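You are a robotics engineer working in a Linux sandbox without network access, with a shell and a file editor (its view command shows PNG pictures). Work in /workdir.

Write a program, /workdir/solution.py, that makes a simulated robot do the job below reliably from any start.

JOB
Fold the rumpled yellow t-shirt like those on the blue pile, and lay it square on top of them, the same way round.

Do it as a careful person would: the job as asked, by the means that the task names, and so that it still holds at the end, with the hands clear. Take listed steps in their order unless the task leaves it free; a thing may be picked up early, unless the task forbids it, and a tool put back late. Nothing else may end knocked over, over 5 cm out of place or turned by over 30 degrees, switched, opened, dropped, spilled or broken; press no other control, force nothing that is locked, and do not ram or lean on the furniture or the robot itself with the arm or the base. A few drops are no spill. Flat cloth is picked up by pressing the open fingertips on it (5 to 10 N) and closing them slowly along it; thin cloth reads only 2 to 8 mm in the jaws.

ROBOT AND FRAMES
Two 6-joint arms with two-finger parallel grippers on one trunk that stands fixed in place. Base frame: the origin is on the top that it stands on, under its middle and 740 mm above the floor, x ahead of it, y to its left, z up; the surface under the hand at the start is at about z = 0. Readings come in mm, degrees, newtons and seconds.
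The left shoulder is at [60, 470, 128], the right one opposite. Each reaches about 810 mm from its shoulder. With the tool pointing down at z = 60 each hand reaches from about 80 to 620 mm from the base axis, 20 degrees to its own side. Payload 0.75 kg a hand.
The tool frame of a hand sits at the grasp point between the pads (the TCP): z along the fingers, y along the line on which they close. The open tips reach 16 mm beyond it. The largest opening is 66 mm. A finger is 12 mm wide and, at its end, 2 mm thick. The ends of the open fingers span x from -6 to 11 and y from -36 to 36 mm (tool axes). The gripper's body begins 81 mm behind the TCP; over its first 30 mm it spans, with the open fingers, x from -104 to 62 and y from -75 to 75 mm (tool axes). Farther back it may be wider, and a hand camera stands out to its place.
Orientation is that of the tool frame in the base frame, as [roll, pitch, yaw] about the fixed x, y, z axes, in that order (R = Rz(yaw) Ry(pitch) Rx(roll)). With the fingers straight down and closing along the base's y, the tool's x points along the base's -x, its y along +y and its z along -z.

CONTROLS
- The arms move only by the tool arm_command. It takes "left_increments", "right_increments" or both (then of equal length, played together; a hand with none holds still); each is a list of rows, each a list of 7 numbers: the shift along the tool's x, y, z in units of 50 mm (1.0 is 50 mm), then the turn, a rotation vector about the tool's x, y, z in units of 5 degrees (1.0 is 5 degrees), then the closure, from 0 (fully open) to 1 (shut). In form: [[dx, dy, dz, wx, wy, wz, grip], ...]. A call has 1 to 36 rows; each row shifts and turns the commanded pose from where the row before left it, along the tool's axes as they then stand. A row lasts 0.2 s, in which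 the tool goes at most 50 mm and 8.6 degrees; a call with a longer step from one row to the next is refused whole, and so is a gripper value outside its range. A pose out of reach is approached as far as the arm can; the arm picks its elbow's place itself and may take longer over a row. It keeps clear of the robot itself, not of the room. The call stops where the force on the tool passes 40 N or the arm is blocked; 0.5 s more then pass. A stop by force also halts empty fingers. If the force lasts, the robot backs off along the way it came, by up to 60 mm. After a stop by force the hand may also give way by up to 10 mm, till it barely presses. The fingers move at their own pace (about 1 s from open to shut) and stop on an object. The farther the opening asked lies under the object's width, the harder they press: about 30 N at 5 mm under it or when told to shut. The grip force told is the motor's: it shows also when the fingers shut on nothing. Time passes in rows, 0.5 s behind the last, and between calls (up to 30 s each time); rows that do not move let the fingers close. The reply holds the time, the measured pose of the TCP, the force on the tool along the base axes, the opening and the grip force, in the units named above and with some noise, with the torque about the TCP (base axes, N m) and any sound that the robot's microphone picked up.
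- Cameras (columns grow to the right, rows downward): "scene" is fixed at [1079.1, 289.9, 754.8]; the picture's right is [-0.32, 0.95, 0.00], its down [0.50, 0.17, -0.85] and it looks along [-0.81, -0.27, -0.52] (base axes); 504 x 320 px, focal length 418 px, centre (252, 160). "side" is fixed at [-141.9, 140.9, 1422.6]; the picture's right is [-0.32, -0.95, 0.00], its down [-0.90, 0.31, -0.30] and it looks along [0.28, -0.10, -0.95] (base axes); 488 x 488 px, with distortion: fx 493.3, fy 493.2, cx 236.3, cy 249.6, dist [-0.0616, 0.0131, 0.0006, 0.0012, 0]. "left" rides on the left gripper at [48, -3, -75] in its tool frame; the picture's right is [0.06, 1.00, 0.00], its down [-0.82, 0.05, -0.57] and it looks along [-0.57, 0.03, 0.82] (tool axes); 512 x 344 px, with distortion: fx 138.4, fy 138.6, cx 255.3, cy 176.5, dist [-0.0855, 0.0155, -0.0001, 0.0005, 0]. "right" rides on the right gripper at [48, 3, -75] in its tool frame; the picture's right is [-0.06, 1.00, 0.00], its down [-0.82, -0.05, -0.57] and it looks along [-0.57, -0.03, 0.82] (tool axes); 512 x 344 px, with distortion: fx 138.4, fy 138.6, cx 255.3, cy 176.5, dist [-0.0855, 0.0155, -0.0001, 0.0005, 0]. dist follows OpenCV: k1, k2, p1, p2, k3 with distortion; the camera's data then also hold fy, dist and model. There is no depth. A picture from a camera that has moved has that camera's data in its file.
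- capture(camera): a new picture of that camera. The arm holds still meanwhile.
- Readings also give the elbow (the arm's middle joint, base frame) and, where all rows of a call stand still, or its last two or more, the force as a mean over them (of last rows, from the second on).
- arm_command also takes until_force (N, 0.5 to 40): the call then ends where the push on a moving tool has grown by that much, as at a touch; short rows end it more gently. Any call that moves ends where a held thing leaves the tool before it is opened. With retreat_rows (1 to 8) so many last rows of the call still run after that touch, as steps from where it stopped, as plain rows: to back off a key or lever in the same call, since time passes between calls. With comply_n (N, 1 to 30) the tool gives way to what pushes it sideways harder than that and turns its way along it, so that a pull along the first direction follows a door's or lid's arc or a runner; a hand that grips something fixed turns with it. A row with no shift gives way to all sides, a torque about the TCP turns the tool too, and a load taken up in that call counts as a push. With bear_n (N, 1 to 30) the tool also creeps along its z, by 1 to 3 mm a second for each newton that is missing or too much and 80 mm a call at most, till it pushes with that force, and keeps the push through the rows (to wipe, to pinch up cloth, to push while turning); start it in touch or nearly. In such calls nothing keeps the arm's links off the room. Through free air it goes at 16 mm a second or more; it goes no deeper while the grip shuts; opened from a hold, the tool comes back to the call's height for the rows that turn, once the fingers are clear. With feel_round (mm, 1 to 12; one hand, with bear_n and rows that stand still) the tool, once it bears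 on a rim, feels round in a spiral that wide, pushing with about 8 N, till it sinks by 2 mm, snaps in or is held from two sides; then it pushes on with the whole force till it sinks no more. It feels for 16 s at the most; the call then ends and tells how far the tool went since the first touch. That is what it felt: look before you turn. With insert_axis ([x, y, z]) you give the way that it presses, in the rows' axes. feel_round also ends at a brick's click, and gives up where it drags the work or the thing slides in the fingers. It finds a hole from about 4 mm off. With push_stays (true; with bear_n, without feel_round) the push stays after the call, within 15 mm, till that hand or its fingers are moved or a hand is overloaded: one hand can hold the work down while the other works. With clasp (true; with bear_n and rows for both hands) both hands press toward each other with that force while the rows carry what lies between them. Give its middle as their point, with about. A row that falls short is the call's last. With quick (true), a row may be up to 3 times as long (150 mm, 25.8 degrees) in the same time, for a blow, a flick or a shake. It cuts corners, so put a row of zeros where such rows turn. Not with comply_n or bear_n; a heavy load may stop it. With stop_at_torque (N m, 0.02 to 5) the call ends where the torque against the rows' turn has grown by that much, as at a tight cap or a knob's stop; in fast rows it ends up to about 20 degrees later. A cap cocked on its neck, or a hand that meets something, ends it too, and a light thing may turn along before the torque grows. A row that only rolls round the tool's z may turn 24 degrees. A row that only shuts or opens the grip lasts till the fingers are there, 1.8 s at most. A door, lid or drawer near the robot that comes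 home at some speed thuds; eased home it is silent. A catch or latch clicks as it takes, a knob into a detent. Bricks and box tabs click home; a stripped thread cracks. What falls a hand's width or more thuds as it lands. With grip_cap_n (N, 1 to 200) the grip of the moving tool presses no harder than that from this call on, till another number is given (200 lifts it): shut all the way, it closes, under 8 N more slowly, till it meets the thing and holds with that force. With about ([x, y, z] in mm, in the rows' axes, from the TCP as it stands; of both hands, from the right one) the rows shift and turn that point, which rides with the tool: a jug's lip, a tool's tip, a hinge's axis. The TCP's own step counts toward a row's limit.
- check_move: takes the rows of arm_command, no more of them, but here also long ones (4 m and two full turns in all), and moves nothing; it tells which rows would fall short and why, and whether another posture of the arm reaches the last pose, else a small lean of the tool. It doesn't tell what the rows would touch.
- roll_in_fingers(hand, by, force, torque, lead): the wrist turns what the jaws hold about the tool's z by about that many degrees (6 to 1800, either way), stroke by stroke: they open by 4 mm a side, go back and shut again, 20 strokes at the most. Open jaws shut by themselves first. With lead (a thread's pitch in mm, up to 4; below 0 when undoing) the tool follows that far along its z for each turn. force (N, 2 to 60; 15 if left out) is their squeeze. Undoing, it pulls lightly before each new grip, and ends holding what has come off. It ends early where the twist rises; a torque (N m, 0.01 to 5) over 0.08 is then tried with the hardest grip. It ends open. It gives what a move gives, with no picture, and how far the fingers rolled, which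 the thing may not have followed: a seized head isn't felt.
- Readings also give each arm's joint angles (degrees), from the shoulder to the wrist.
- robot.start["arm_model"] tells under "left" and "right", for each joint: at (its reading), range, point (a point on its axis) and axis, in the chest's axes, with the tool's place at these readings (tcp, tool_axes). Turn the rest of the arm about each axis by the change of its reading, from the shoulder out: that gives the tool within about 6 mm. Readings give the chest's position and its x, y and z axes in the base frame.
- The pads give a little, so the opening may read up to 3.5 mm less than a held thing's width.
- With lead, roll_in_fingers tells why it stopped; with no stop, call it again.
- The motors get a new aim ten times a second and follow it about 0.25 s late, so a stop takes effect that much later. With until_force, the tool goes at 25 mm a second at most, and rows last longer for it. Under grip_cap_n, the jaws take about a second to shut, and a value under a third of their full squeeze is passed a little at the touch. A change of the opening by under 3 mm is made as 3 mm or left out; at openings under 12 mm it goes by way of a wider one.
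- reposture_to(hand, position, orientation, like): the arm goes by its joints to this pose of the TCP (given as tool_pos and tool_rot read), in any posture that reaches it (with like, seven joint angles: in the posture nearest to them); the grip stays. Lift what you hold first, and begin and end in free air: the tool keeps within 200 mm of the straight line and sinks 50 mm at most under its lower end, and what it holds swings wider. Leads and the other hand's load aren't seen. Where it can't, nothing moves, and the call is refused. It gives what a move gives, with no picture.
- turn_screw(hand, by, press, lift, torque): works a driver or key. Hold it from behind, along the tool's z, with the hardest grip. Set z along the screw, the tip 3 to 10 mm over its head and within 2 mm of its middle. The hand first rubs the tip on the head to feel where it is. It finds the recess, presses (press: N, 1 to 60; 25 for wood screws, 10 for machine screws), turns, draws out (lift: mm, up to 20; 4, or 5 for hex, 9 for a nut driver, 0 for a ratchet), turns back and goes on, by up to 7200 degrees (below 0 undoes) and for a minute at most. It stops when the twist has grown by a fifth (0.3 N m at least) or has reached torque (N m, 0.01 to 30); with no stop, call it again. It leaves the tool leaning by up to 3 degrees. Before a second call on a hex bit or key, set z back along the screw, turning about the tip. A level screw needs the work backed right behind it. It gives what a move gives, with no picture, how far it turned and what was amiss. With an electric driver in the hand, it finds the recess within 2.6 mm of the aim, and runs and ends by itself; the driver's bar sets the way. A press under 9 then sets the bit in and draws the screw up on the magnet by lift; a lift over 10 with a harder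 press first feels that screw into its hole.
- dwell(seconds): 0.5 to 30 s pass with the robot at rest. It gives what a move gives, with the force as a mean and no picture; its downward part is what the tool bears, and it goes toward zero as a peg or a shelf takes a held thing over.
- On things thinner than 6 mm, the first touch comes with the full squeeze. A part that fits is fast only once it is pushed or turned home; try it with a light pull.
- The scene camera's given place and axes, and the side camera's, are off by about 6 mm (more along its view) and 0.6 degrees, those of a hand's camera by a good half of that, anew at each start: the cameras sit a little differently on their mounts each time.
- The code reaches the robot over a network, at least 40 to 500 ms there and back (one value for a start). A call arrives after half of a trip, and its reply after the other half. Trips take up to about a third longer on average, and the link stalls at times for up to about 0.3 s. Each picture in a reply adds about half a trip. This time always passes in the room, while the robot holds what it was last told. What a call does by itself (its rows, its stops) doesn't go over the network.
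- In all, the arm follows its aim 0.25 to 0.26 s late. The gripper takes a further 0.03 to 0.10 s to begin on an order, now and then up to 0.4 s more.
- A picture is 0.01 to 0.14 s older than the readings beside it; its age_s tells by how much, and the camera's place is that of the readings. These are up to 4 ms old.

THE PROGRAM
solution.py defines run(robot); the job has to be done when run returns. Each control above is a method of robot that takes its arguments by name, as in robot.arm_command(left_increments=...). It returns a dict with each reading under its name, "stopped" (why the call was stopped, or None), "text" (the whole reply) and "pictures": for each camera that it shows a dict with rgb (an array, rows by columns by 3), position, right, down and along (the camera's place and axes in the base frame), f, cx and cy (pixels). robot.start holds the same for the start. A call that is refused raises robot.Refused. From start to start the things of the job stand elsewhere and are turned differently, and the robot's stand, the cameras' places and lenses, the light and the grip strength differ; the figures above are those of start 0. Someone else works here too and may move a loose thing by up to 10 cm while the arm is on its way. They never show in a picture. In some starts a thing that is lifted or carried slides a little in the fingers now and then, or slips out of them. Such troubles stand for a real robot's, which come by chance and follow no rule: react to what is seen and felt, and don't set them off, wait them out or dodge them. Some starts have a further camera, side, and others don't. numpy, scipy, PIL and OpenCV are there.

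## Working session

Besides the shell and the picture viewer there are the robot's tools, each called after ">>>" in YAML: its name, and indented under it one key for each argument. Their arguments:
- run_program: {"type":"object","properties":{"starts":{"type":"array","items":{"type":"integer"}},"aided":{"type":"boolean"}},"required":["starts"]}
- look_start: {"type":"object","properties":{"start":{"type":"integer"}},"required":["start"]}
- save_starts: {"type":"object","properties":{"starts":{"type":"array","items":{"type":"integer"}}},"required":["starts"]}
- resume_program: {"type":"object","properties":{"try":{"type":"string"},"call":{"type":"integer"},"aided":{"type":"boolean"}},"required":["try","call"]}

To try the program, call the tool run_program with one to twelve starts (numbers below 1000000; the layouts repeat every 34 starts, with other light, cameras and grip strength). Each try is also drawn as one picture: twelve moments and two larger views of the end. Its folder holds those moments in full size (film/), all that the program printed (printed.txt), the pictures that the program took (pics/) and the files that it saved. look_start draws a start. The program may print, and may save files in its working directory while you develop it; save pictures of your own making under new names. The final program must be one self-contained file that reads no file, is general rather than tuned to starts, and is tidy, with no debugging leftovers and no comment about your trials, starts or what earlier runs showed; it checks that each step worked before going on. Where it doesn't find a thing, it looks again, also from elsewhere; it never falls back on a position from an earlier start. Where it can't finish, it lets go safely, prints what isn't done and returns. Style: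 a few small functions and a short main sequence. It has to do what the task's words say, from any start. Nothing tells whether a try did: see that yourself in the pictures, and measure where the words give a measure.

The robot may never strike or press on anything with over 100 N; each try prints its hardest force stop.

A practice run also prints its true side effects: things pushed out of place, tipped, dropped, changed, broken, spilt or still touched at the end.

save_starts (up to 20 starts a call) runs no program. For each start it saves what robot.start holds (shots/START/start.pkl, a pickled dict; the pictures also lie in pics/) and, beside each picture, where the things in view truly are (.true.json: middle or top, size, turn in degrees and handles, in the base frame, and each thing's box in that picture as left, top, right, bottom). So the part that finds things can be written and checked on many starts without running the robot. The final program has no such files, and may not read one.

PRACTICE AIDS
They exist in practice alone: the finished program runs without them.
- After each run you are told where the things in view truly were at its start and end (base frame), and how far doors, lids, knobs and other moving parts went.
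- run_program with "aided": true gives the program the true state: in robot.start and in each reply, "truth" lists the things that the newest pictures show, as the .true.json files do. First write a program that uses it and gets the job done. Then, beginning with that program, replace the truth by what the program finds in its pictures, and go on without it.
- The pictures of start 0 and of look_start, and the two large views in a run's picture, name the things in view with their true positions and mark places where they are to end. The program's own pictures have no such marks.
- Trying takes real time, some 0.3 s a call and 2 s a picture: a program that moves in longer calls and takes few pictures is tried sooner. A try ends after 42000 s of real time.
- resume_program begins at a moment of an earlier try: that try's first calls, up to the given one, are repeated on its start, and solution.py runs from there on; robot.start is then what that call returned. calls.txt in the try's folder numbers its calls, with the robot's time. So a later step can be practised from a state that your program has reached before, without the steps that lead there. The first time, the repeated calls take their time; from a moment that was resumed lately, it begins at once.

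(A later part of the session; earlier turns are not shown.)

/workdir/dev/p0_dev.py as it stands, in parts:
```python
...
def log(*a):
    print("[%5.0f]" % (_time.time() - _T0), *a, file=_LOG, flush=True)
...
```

```bash
cd /workdir; cat > tools/sum.sh <<'E'
for d in runs/$1_start*; do echo "== ${d#*start}: $(awk '/ t=/{for(i=1;i<=NF;i++) if($i ~ /^t=/) t=int(substr($i,3))} /span|state |TROUBLE|strip |packet |straddled|laid |stopped|out of reach|closed.*: 0.0/ && !/saved/{s=$0; sub(/^\[ *[0-9]+\] /,"",s); if(s ~ /stopped/) s="STOP " substr(s,index(s,"stopped")+8,70); else if (s ~ /out of reach/) s="REACH"; else if (s ~ /^span/) s=substr(s,1,8); else if (s ~ /^state/) {split(s,a," "); s=a[2] a[3] " " a[4] "/" a[5]} else s=substr(s,1,60); printf "%s@%d; ", s, t}' $d/log.txt)"; done
E
bash tools/sum.sh 034
```

```text
== 0: 0.271down 361/420@13; span 423@66; span 343@89; span 370@115; 0.645down 91/221@132; 0.812up 123/140@164; closed {'right': 0.0}@173; closed {'left': 0.0}@205; closed {'left': 0.0}@212; closed {'left': 0.0}@218; TROUBLE the shirt could not be pinched@220; 0.206down 340/324@234; REACH@255; 0.247down 342/303@269; REACH@290; 
== 1: 0.2up 343/353@12; span 382@68; span 421@90; span 441@114; 0.637down 89/191@129; 0.846up 109/72@159; 0.807down 136/99@184; 0.871up 57/72@209; 0.863down 105/54@235; 0.867up 76/91@264; TROUBLE the shirt could not be laid flat in time@290; 
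== 12: 0.209up 333/327@18; span 316@84; closed {'right': 0.0}@108; span 351@116; span 386@141; 0.657down 45/228@161; 0.644down 232/94@192; closed {'left': 0.0}@203; span 430@268; 0.637down 253/45@289; closed {'right': 0.0}@298; span 408@355; span 407@380; span 449@409; TROUBLE the shirt could not be laid flat in time@422; 
== 13: 0.202up 330/333@10; span 413@62; span 393@84; span 366@110; 0.54up 115/254@128; 0.543up 256/247@153; closed {'right': 0.0}@163; span 429@219; 0.635up 223/30@232; closed {'right': 0.0}@243; REACH@271; 0.158down 357/345@281; REACH@303; 
== 17: 0.201down 354/360@13; span 423@77; span 440@104; 0.605down 71/229@119; 0.823up 107/48@151; 0.717down 81/227@182; 0.844up 106/98@209; 0.843down 77/116@235; 0.91up 99/38@266; TROUBLE the shirt could not be laid flat in time@293; 
== 196: 0.223down 337/449@12; span 382@71; span 391@94; span 419@118; 0.643down 36/247@134; 0.746up 185/42@166; closed {'left': 0.0}@177; span 412@235; span 399@262; span 395@285; TROUBLE the shirt could not be laid flat in time@297; 
== 2: 0.219down 335/320@18; span 397@84; span 378@109; span 392@136; 0.682up 81/211@155; STOP in row 19 (left hand): the held thing left the tool; the commanded pos@175; TROUBLE the shirt slipped or caught@175; 0.16down 360/372@185; REACH@210; 0.193down 362/349@226; REACH@249; 0.179down 357/371@261; REACH@285; 
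== 3: 0.2down 351/332@18; span 356@88; closed {'right': 0.0}@116; closed {'right': 0.0}@127; closed {'right': 0.0}@139; TROUBLE the shirt could not be pinched@141; 0.172down 354/371@153; REACH@179; 0.156down 379/384@191; REACH@218; 0.156down 376/364@231; REACH@258; 0.16down 379/384@271; REACH@298; 
== 4: 0.211up 333/334@18; span 409@75; span 383@99; span 432@123; 0.584down 99/201@143; 0.839up 76/84@177; 0.873down 133/57@206; closed {'left': 3.1, 'right': 0.0}@215; 0.865up 98/68@243; 0.743down 206/81@272; closed {'left': 0.0}@282; span 380@343; span 412@372; span 399@400; TROUBLE the shirt could not be laid flat in time@412; 
== 55: 0.206down 333/349@16; span 400@84; span 397@111; span 385@141; 0.491up 218/196@156; closed {'right': 0.0}@167; span 422@234; span 439@260; 0.729up 28/209@277; TROUBLE the shirt could not be laid flat in time@306; 
== 7: 0.204up 351/332@18; span 417@95; span 438@122; 0.622down 68/199@144; 0.711up 136/141@180; closed {'left': 5.3, 'right': 0.0}@192; 0.656down 139/216@225; 0.801up 97/132@260; closed {'left': 4.6, 'right': 0.0}@272; closed {'right': 0.0}@281; closed {'right': 0.0}@291; TROUBLE the shirt could not be pinched@293; 
== 8: 0.239up 302/303@18; span 352@79; span 429@104; 0.594down 107/212@126; 0.903up 65/59@157; 0.921down 77/54@188; 0.89up 58/94@221; 0.895down 85/41@254; 0.889up 53/86@287; TROUBLE the shirt could not be laid flat in time@314; 
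```

```bash
cd /workdir; wc -l dev/p*.py; cat dev/p1_arms.py
```

```text
   55 dev/p0_dev.py
  192 dev/p1_arms.py
  141 dev/p2_sight.py
  160 dev/p3_room.py
   85 dev/p4_grip.py
  165 dev/p5_spread.py
   61 dev/p6_fold.py
  110 dev/p7_stack.py
   37 dev/p8_main.py
 1006 total
import cv2
import numpy as np
from scipy import ndimage
from scipy.spatial.transform import Rotation

cv2.setNumThreads(1)
HANDS = ("left", "right")
OTHER = {"left": "right", "right": "left"}
SIDE = {"left": 1, "right": -1}
SHOULDER = {h: np.array([60.0, 470.0 * SIDE[h], 128.0]) for h in HANDS}
UPPER_ARM, FOREARM, HAND = 306.0, 300.0, 216.0
DOWN = Rotation.from_euler("y", 180, degrees=True)
OPENING = 66.0
TIP = 16.0
BODY = np.array([(-95, 0, -108, 28), (-50, 0, -125, 28), (0, 50, -95, 26), (0, -50, -95, 26),
                 (45, 0, -80, 20), (0, 0, -145, 40), (0, 0, -200, 42)], float)


class Trouble(Exception):
    """A step did not work."""


def unit(v):
    v = np.asarray(v, float)
    return v / (np.linalg.norm(v) + 1e-9)


def heading(v):
    return np.degrees(np.arctan2(v[1], v[0]))


def direction(angle):
    return np.array([np.cos(np.radians(angle)), np.sin(np.radians(angle))])


def wrap(angle, period=360):
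    return (angle + period / 2) % period - period / 2


def azimuth(hand, p):
    return heading(np.asarray(p[:2]) - SHOULDER[hand][:2])


def radius(hand, p):
    return np.linalg.norm(np.asarray(p)[..., :2] - SHOULDER[hand][:2], axis=-1)


def reachable(hand, p, axis):
    """Whether the fingertips get to p with the fingers along axis (one or many)."""
    wrist = p - HAND * axis - SHOULDER[hand]
    span = np.linalg.norm(wrist, axis=-1)
    flat = np.linalg.norm(wrist[..., :2], axis=-1)
    bend = np.arccos(np.clip((span ** 2 + FOREARM ** 2 - UPPER_ARM ** 2) / (2 * span * FOREARM), -1, 1))
    rise = np.arctan2(wrist[..., 2], flat) - bend
    outward = (axis[..., :2] * wrist[..., :2]).sum(-1) / flat
    fold = np.degrees(np.arccos(np.clip(np.cos(rise) * outward + np.sin(rise) * axis[..., 2], -1, 1)))
    return (span < 588) & (fold < 116)


def attitude(hand, pose):
    """Tool orientation for pose = (x, y, z, yaw, pitch, roll): turned clear of the mast, leant out as far as reach needs."""
    inner, from_mast = -SIDE[hand], max(np.linalg.norm(pose[:2]), 60)
    most = 180 + inner * heading(pose) - np.degrees(np.arcsin(55 / from_mast)) + 2 * max(from_mast - 140, 0)
    turn = Rotation.from_euler("ZYX", [inner * min(inner * pose[3], most), -pose[4], pose[5]], degrees=True) * DOWN
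    hinge = np.append(direction(azimuth(hand, pose) - 90), 0)
    leans = Rotation.from_rotvec(np.arange(0, 125, 0.5)[:, None] * hinge, degrees=True)
    good = reachable(hand, np.asarray(pose[:3]), leans.apply(turn.apply([0, 0, 1])))
    if not good.any():
        raise Trouble("the %s hand cannot reach %s" % (hand, np.round(pose[:3])))
    return leans[int(good.argmax())] * turn


def at(xy, z, yaw, pitch=0.0, roll=0.0, gap=0.0):
    return np.array([xy[0], xy[1], z, yaw, pitch, roll, gap], float)


def leaning(pose, toward, angle):
    """The pose with its fingers leant toward a heading."""
    return pose + np.r_[0, 0, 0, 0, angle * direction(toward - pose[3]), 0]


def room_between(places):
    """Millimetres between the bodies of the two hands."""
    left, right = (places[h][0] + places[h][1].apply(BODY[:, :3]) for h in HANDS)
    return (np.linalg.norm(left[:, None] - right, axis=2) - BODY[:, 3:] - BODY[:, 3]).min()


class Arms:
    """Drives both hands through waypoints (x, y, z, yaw, pitch, roll, gap)."""

    def __init__(self, robot):
        self.robot, self.reading = robot, robot.start
        self.aim, self.way = {}, {}
        for hand in HANDS:
            self.resync(hand)

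    def measured(self, hand):
        return (np.array(self.reading[hand + "_tool_pos"], float),
                Rotation.from_euler("xyz", self.reading[hand + "_tool_rot"], degrees=True))

    def gap(self, hand):
        return self.reading[hand + "_gripper_width"]

    def resync(self, hand):
        p, turn = self.aim[hand] = self.measured(hand)
        yaw, pitch, roll = (turn * DOWN.inv()).as_euler("ZYX", degrees=True)
        gap = self.way[hand][6] if hand in self.way else (self.gap(hand) if self.gap(hand) > 14 else 0)
        tip = p + turn.apply([0, 0, TIP])
        self.way[hand] = at(tip, tip[2], yaw, -pitch, roll, gap)

    def track(self, steps, speed, spin):
        """Rows of poses for the hands that move, as long as the robot allows."""
        hands = [h for h in HANDS if any(h in s for s in steps)]
        way, last, rows = dict(self.way), dict(self.aim), []
        for step in steps:
            goal = {h: np.asarray(step.get(h, way[h]), float) for h in hands}
            pace = step.get("speed", speed) * 0.2
            size = max(max(np.linalg.norm((goal[h] - way[h])[:3]), 5 * np.abs(goal[h] - way[h])[3:6].max()) for h in hands)
            shares = np.linspace(0, 1, int(size / 25) + 2)
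            cost, before = [0.0], last
            for share in shares[1:]:
                now = self.places({h: way[h] + share * (goal[h] - way[h]) for h in hands})
                cost.append(cost[-1] + 1e-6 + max(max(np.linalg.norm(now[h][0] - before[h][0]) / pace,
                            np.degrees((before[h][1].inv() * now[h][1]).magnitude()) / spin) for h in hands))
                before = now
            count = max(int(np.ceil(cost[-1])), step.get("rows", 1))
            for share in np.interp(np.arange(1, count + 1) / count * cost[-1], cost, shares):
                between = {h: way[h] + share * (goal[h] - way[h]) for h in hands}
                last = self.places(between)
                rows.append((between, last))
            way.update(goal)
        return hands, rows

    def places(self, ways):
        """The tools' positions and orientations at the waypoints, leant apart where the hands would meet."""
        both = {**self.way, **ways}
        for lean in range(45):
            turns = {h: attitude(h, leaning(way, heading(both[OTHER[h]] - way), lean)) for h, way in ways.items()}
            places = {h: (ways[h][:3] - turn.apply([0, 0, TIP]), turn) for h, turn in turns.items()}
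            if room_between({**self.aim, **places}) > 18:
                return places
        raise Trouble("the hands would meet")

    def move(self, *steps, speed=230, **options):
        """Plays the steps ({hand: waypoint}); False if the robot stopped on the way."""
        quick = 3 if options.get("quick") else 1
        hands, rows = self.track(steps, speed, 7.5 * quick)
        increments = {h: [] for h in hands}
        aim = dict(self.aim)
        for way, poses in rows:
            spins = {h: (aim[h][1].inv() * poses[h][1]).as_rotvec(degrees=True) for h in hands}
            shifts = {h: poses[h][0] - aim[h][0] for h in hands}
            parts = int(max(max(np.linalg.norm(spins[h]) / 8.5, np.linalg.norm(shifts[h]) / 49.5) for h in hands) / quick) + 1
            for h in hands:
                for k in range(parts):
                    frame = aim[h][1] * Rotation.from_rotvec(spins[h] * k / parts, degrees=True)
                    row = np.r_[frame.inv().apply(shifts[h]) / 50 / parts, spins[h] / 5 / parts,
                                np.clip(1 - way[h][6] / OPENING, 0, 1)]
                    increments[h].append(row.tolist())
            aim.update(poses)
        for first in range(0, len(increments[hands[0]]), 36):
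            chunk = {h + "_increments": increments[h][first:first + 36] for h in hands}
            self.reading = self.robot.arm_command(**chunk, **options)
            log_reading(self.reading, aim, hands)  # dev
            if self.reading["stopped"]:
                for h in hands:
                    self.way[h][6] = OPENING * (1 - chunk[h + "_increments"][0][6])
                    self.resync(h)
                return False
        self.aim = aim
        self.way.update(rows[-1][0])
        arrived = True
        for h in hands:
            error = self.measured(h)[0] - aim[h][0]
            if "bear_n" in options:
                self.aim[h] = (aim[h][0] + [0, 0, error[2] - 4], aim[h][1])
            elif np.linalg.norm(error) > 45:
                self.resync(h)
                arrived = False
            else:
                self.aim[h] = (aim[h][0] + 0.6 * error, aim[h][1])
        return arrived

    def shifted(self, hand, dx=0.0, dy=0.0, dz=0.0, gap=None):
        way = self.way[hand] + [dx, dy, dz, 0, 0, 0, 0]
        way[6] = way[6] if gap is None else gap
        return way

    def picture(self, camera):
        reply = self.robot.capture(camera=camera)
        note_truth(reply)  # dev
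        return reply["pictures"][camera]
```

```bash
cd /workdir; cat dev/p2_sight.py dev/p3_room.py
```

```text
CELL = 2.5
X_TOP, Y_LEFT = 800.0, 700.0
GRID = np.dstack(np.meshgrid(np.arange(X_TOP, -200, -CELL), np.arange(Y_LEFT, -700, -CELL), indexing="ij")).astype(np.float32)


class Frame:
    """A place and heading on the table: frame(u, v) lies u along the heading and v to its left."""

    def __init__(self, origin, angle=0.0):
        self.origin, self.angle = np.asarray(origin, float), angle
        self.axes = np.array([direction(angle), direction(angle + 90)])

    def __call__(self, *uv):
        return self.origin + np.squeeze(np.asarray(uv, float)) @ self.axes

    def local(self, points):
        return (points - self.origin) @ self.axes.T


def to_cell(xy):
    xy = np.asarray(xy, float)
    return np.stack([(Y_LEFT - xy[..., 1]) / CELL, (X_TOP - xy[..., 0]) / CELL], -1)


def distance(point):
    return np.linalg.norm(GRID - np.float32(point), axis=2)


def disc(reach):
    size = 2 * int(reach / CELL) + 1
    return cv2.getStructuringElement(cv2.MORPH_ELLIPSE, (size, size))


def grown(mask, by):
    return (cv2.dilate if by > 0 else cv2.erode)(mask.astype(np.uint8), disc(abs(by))) > 0


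def opened(mask, by):
    return grown(grown(mask, -by), by)


def blob(mask):
    """The largest piece of a mask, without specks, cracks and holes."""
    labels = ndimage.label(opened(opened(opened(mask, 3), -8), 5))[0]
    return ndimage.binary_fill_holes(labels == 1 + np.bincount(labels.ravel(), minlength=2)[1:].argmax())


def depth(mask):
    """Millimetres inside the mask, negative outside."""
    inner, outer = (cv2.distanceTransform(m.astype(np.uint8), cv2.DIST_L2, 5) for m in (mask, ~mask))
    return (inner - outer) * CELL


def outline(mask):
    cells = max(cv2.findContours(mask.astype(np.uint8), cv2.RETR_EXTERNAL, cv2.CHAIN_APPROX_NONE)[0], key=len)[:, 0]
    return GRID[cells[:, 1], cells[:, 0]].astype(float)


def painted(polygon):
    return cv2.fillPoly(np.zeros(GRID.shape[:2], np.uint8), [np.round(to_cell(polygon) * 4).astype(np.int32)], 1, shift=2) > 0


def project(picture, z):
    """Pixels at which a picture shows the grid at height z; far outside for cells that it can't show."""
    points = np.dstack([GRID, np.full(GRID.shape[:2], z, np.float32)])
    rays = (points - np.float32(picture["position"])) @ np.float32([picture["right"], picture["down"], picture["along"]]).T
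    ahead = np.maximum(rays[..., 2], 1e-3)
    x, y = np.clip(rays[..., 0] / ahead, -9, 9), np.clip(rays[..., 1] / ahead, -9, 9)
    k1, k2, p1, p2, k3 = np.float32(picture.get("dist", np.zeros(5)))
    r2 = x * x + y * y
    gain = np.where(r2 < 6, 1 + r2 * (k1 + r2 * (k2 + r2 * k3)), 9)
    u = picture["cx"] + picture["f"] * (x * gain + 2 * p1 * x * y + p2 * (r2 + 2 * x * x))
    v = picture["cy"] + picture.get("fy", picture["f"]) * (y * gain + 2 * p2 * x * y + p1 * (r2 + 2 * y * y))
    return u.astype(np.float32), v.astype(np.float32)


class View:
    """A picture laid on the plane at height z and sorted by colour."""

    def __init__(self, picture, camera, z):
        u, v = project(picture, z)
        rgb = np.ascontiguousarray(picture["rgb"])
        free = (u > 1) & (u < rgb.shape[1] - 2) & (v > 1) & (v < rgb.shape[0] - 2)
        if camera in HANDS:
            aside = np.abs(u - picture["cx"])
            free &= (v < 138 + 0.14 * aside) | ((aside < 0.3 * v - 15) & (v < 230))
        (u_down, u_right), (v_down, v_right) = np.gradient(u), np.gradient(v)
        self.sharpness = np.abs(u_down * v_right - u_right * v_down) * grown(free, -3)
        top = cv2.remap(rgb, u, v, cv2.INTER_CUBIC).astype(np.float32) + 3
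        top /= self.table_colour(top)
        self.top = top  # dev
        r, g, b = np.moveaxis(top, 2, 0)
        self.light = top.min(2)
        tint = 1 - self.light / top.max(2)
        warmth = (np.minimum(r, g) - b) / top.max(2) * (g > 0.62 * r) * (g < 1.03 * r) * (r > 0.15)
        self.yellow = (warmth > 0.23) & grown(opened(warmth > 0.34, 3), 8)
        self.blue = (b > 1.6 * r) & (b > 1.15 * g) & (b > 0.35)
        self.red = (r > 1.7 * g) & (r > 1.5 * b) & (r > 0.45)
        self.green = (g > 1.2 * r) & (g > 1.05 * b) & (g > 0.25)
        other = ((self.light < 0.5) | (tint > 0.35)) & ~self.yellow & ~self.blue
        self.known = (self.sharpness > 0.04) & ~grown(opened(other, 8), 5)

    def table_colour(self, top):
        near = (self.sharpness > 0.04) & (distance((200, 0)) < 560)
        pale = near & (top.min(2) > 0.72 * top.max(2))
        if pale.sum() < 200:
            return np.float32(200)
        bright = top[pale][:, 1]
        weight = np.cumsum(np.minimum(self.sharpness[pale], 3)[bright.argsort()])
        level = np.sort(bright)[np.searchsorted(weight, 0.8 * weight[-1])]
        return np.median(top[pale][np.abs(bright / level - 1) < 0.1], axis=0)

    def votes(self, mask):
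        """+1 where the mask is, -1 where it isn't, 0 where the picture doesn't tell."""
        return (2 * mask.astype(np.float32) - 1) * self.known


def least_clash(votes, reference, slack):
    """The shift that makes one map of votes contradict another least, and in how many cells it then does."""
    room = int(slack / CELL)
    rows, columns = (slice(k.min(), k.max() + 1) for k in np.nonzero(votes))
    window = np.pad(reference, room)[rows.start:rows.stop + 2 * room, columns.start:columns.stop + 2 * room]
    shifts = np.dstack(np.mgrid[room:-room - 1:-1, room:-room - 1:-1]) * CELL
    clash = sum(cv2.matchTemplate(np.float32(window * s < 0), np.float32(votes[rows, columns] * s > 0), cv2.TM_CCORR) for s in (1, -1))
    best = np.unravel_index((clash + 0.04 * (shifts ** 2).sum(2)).argmin(), clash.shape)
    return shifts[best], clash[best]


def moved(image, shift):
    column, row = -np.round(np.asarray(shift)[::-1] / CELL)
    return cv2.warpAffine(np.float32(image), np.float32([[1, 0, column], [0, 1, row]]), image.shape[::-1])


def box(mask, along):
    """The middle, heading and sides of the rectangle round a mask whose length lies nearest to along."""
    points = outline(mask)
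    angle = along + wrap(cv2.minAreaRect(np.float32(points))[2] - along, 90)
    low, high = np.percentile(Frame((0, 0), angle).local(points), (6, 94), axis=0)
    return Frame(Frame((0, 0), angle)((low + high) / 2), angle), high - low + CELL


HALF_SHIRT = np.array([(0, 157), (259, 160), (245, 205), (330, 255), (388, 132), (423, 51), (406, 0)], float)
SHIRT = np.vstack([HALF_SHIRT, HALF_SHIRT[-2::-1] * [1, -1]])
CORNERS = np.array([(1, 1), (1, -1), (-1, -1), (-1, 1)], float)
PILE, PILE_TOP = CORNERS * [106, 88], 41.0
PARK = {h: at((260, 480 * SIDE[h]), 250, 0, gap=OPENING) for h in HANDS}


def view_pose(hand, target, height):
    """A pose from which the hand's camera has the target in the middle of its free view."""
    yaw = azimuth(hand, target)
    for pitch in range(0, 60, 3):
        xy = np.asarray(target) - direction(yaw) * (height * np.tan(np.radians(pitch)) - 45)
        axis = np.append(direction(yaw) * np.sin(np.radians(pitch)), -np.cos(np.radians(pitch)))
        if reachable(hand, np.append(xy, height), axis) and radius(hand, xy) < 730 - height:
            break
    return at(xy, height, yaw, pitch, gap=OPENING)


def look(arms, camera, z):
    return View(arms.picture(camera), camera, z)


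def look_at(arms, target, height, z):
    """Looks at a place with the nearer hand, the other one parked."""
    hand = min(HANDS, key=lambda h: radius(h, target))
    arms.move({**PARK, hand: view_pose(hand, target, height)})
    return look(arms, hand, z)


def table_in(views):
    """The cells that most views show as table top, or as cloth lying on it."""
    votes = 0
    for view in views:
        covered = grown(opened(view.yellow | view.blue, 8), 30)
        votes += view.sharpness * np.where(covered, 0.3, view.votes(cv2.blur(view.light, (5, 5)) > 0.82))
    return blob(opened(blob(votes > 0), 70))


def pile_in(view, near, collar=None):
    """The pile's mask and frame, heading to its collar: the print's red flag is nearer to that than its green."""
    colours = view.blue | view.red | view.green | (view.yellow if collar is not None else False)
    top = blob(colours & (view.sharpness > 0) & (distance(near) < 240))
    red, green = (GRID[colour & grown(top, -5)] for colour in (view.red, view.green))
    if collar is None and min(len(red), len(green)) > 30:
        collar = heading(red.mean(0) - green.mean(0))
    if top.sum() * CELL ** 2 < 28000 or collar is None:
        return top, None
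    return top, box(top, collar)[0]


def refine(view, seen, mask, point, slack=60):
    """How far from where a mask has it a close view shows the part round a point."""
    votes = view.votes(seen) * (distance(point) < 110)
    if not (votes > 0).any():
        raise Trouble("the cloth is not where it was seen")
    return -least_clash(votes, np.where(mask, 1, -1), slack)[0]


class Room:
    """What is known of the table, and where on it the pile lies."""

    def __init__(self, arms):
        self.arms, self.pile = arms, None
        self.cameras = [c for c in ("side", "scene") if c in arms.robot.start["pictures"]]
        self.cameras = ["side", "scene"] if arms.robot.start["t"] > 0 else self.cameras  # dev
        self.cameras = self.cameras[-1:] if START % 2 == 0 else self.cameras  # dev
        views = [look(arms, c, 0) for c in self.cameras]
        for poses in ({h: at((300, 380 * SIDE[h]), 380, 0, 8, gap=OPENING) for h in HANDS},
                      {h: view_pose(h, (280, 130 * SIDE[h]), 380) for h in HANDS}):
            arms.move(poses)
            views += [look(arms, h, 0) for h in HANDS]
        self.table = table_in(views)
        blue = blob((sum(v.sharpness * v.votes(v.blue) for v in views) > 0) & self.table)
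        if not blue.any():
            raise Trouble("the blue pile was not found")
        self.find_pile(GRID[blue].mean(0))
        self.hem_hand, self.sleeve_hand = HANDS if self.pile.origin[1] > 0 else HANDS[::-1]

    def find_pile(self, near):
        """Measures the pile from above, and then from close by."""
        collar = self.pile.angle if self.pile else None
        for height in (270, 330, 270):
            top, pile = pile_in(look_at(self.arms, near, height, PILE_TOP), near, collar)
            if pile and np.linalg.norm(pile.origin - near) < 45:
                view = look_at(self.arms, pile.origin, 145, PILE_TOP)
                seen = pile_in(view, pile.origin, pile.angle)[0]
                self.pile = Frame(pile.origin - least_clash(view.votes(seen) * grown(top, 50), np.where(top, 1, -1), 30)[0], pile.angle)
                log("pile", pile.origin.round(), self.pile.origin.round(), round(pile.angle), TRUTH.get("pile", {}).get("centre"), TRUTH.get("pile", {}).get("yaw"))  # dev
                return self.pile
            near = GRID[top].mean(0) if top.any() else near
        raise Trouble("the blue pile could not be measured")

    def crowding(self, points):
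        """Squared millimetres by which points come too near the table's edge, the pile or the robot."""
        free = depth(self.table & ~painted(self.pile(PILE * 1.08)) & (distance((0, 0)) > 55))
        cells = np.moveaxis(to_cell(points)[..., ::-1], -1, 0)
        return np.maximum(20 - ndimage.map_coordinates(free, cells, order=0, mode="nearest"), 0) ** 2

    def cost(self, frame, shape, effort):
        shape = np.asarray(shape, float)
        body = [shape.mean(0) + size * (p + share * (q - p) - shape.mean(0))
                for p, q in zip(shape, np.roll(shape, 1, 0)) for share in np.arange(0, 1, 45 / np.linalg.norm(q - p)) for size in (1, 0.7)]
        return self.crowding(np.array([frame(p) for p in body])).sum(0) + effort(frame)

    def plan(self, angles, shape, effort):
        """The frame that keeps a shape on free table and asks the least effort of the arms."""
        origins = GRID[::5, ::5].reshape(-1, 2)
        origins = origins[(origins[:, 0] > 0) & (origins[:, 0] < 600) & (np.abs(origins[:, 1]) < 420)]
        costs = np.array([self.cost(Frame(origins, a), shape, effort) + 2 * (a - np.mean(angles)) ** 2 for a in angles])
        turn, place = np.unravel_index(costs.argmin(), costs.shape)
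        log("plan", origins[place], angles[turn], round(costs.min()))  # dev
        return Frame(origins[place], angles[turn])

    def find_shirt(self, z=3.0):
        """The shirt's mask, and whether its print shows; the hands look where the fixed cameras can't."""
        self.arms.move(PARK)
        around = grown(self.table, 50)
        votes, unseen, red = np.zeros(around.shape, np.float32), np.ones(around.shape, bool), np.zeros(around.shape, bool)
        places = [(280, 150), (280, -150), (150, 280), (150, -280)]
        view, cameras = look(self.arms, self.cameras[0], z), self.cameras[1:]
        for _ in range(7):
            new = view.votes(view.yellow) * around
            shift = least_clash(new, votes, 45)[0] if ((new > 0) & (votes > 0)).sum() > 800 else (0, 0)
            votes = np.where(votes != 0, votes, moved(new, shift))
            red |= moved(view.red & (view.sharpness > 0), shift) > 0
            picture = merge_picture(view, shift, votes, _)  # dev
            shirt = blob(votes > 0)
            hidden = opened(grown(shirt, 15) & ~shirt & (votes == 0) & unseen & around, 4)
            found = shirt.sum() * CELL ** 2 > 12000
            if found and hidden.sum() < 70:
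                break
            if cameras:
                view = look(self.arms, cameras.pop(), z)
            elif found or places:
                target = GRID[hidden][np.argsort(GRID[hidden][:, 1])[hidden.sum() // 2]] if found else places.pop(0)
                view = look_at(self.arms, target, 330, z)
                unseen &= (view.sharpness < 0.15) & (distance(target) > 60)
        if not found:
            raise Trouble("the yellow shirt was not found")
        LAST[:] = [picture, shirt]  # dev
        return shirt, (opened(red, 3) & shirt).sum() > 40


def strain(hand, points, limit):
    """Squared millimetres by which points lie outside a hand's easy reach."""
    reach = radius(hand, points)
    cramped = np.maximum(200 - reach, 0) + np.maximum(115 - np.linalg.norm(points, axis=-1), 0)
    return np.maximum(reach - limit, 0) ** 2 + 9 * cramped ** 2 + np.maximum(30 - points[..., 0], 0) ** 2 + 1e-3 * (reach - 450) ** 2


def strains(*pairs):
    """The effort of taking the pairs (first, second, limit) with left and right hand, and the other way round."""
    return [sum(strain(one, first, limit) + strain(OTHER[one], second, limit) for first, second, limit in pairs) for one in HANDS]


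def share_out(*pairs):
    """The hands for the first and the second points of the pairs."""
    return HANDS if np.argmin(strains(*pairs)) == 0 else HANDS[::-1]
```

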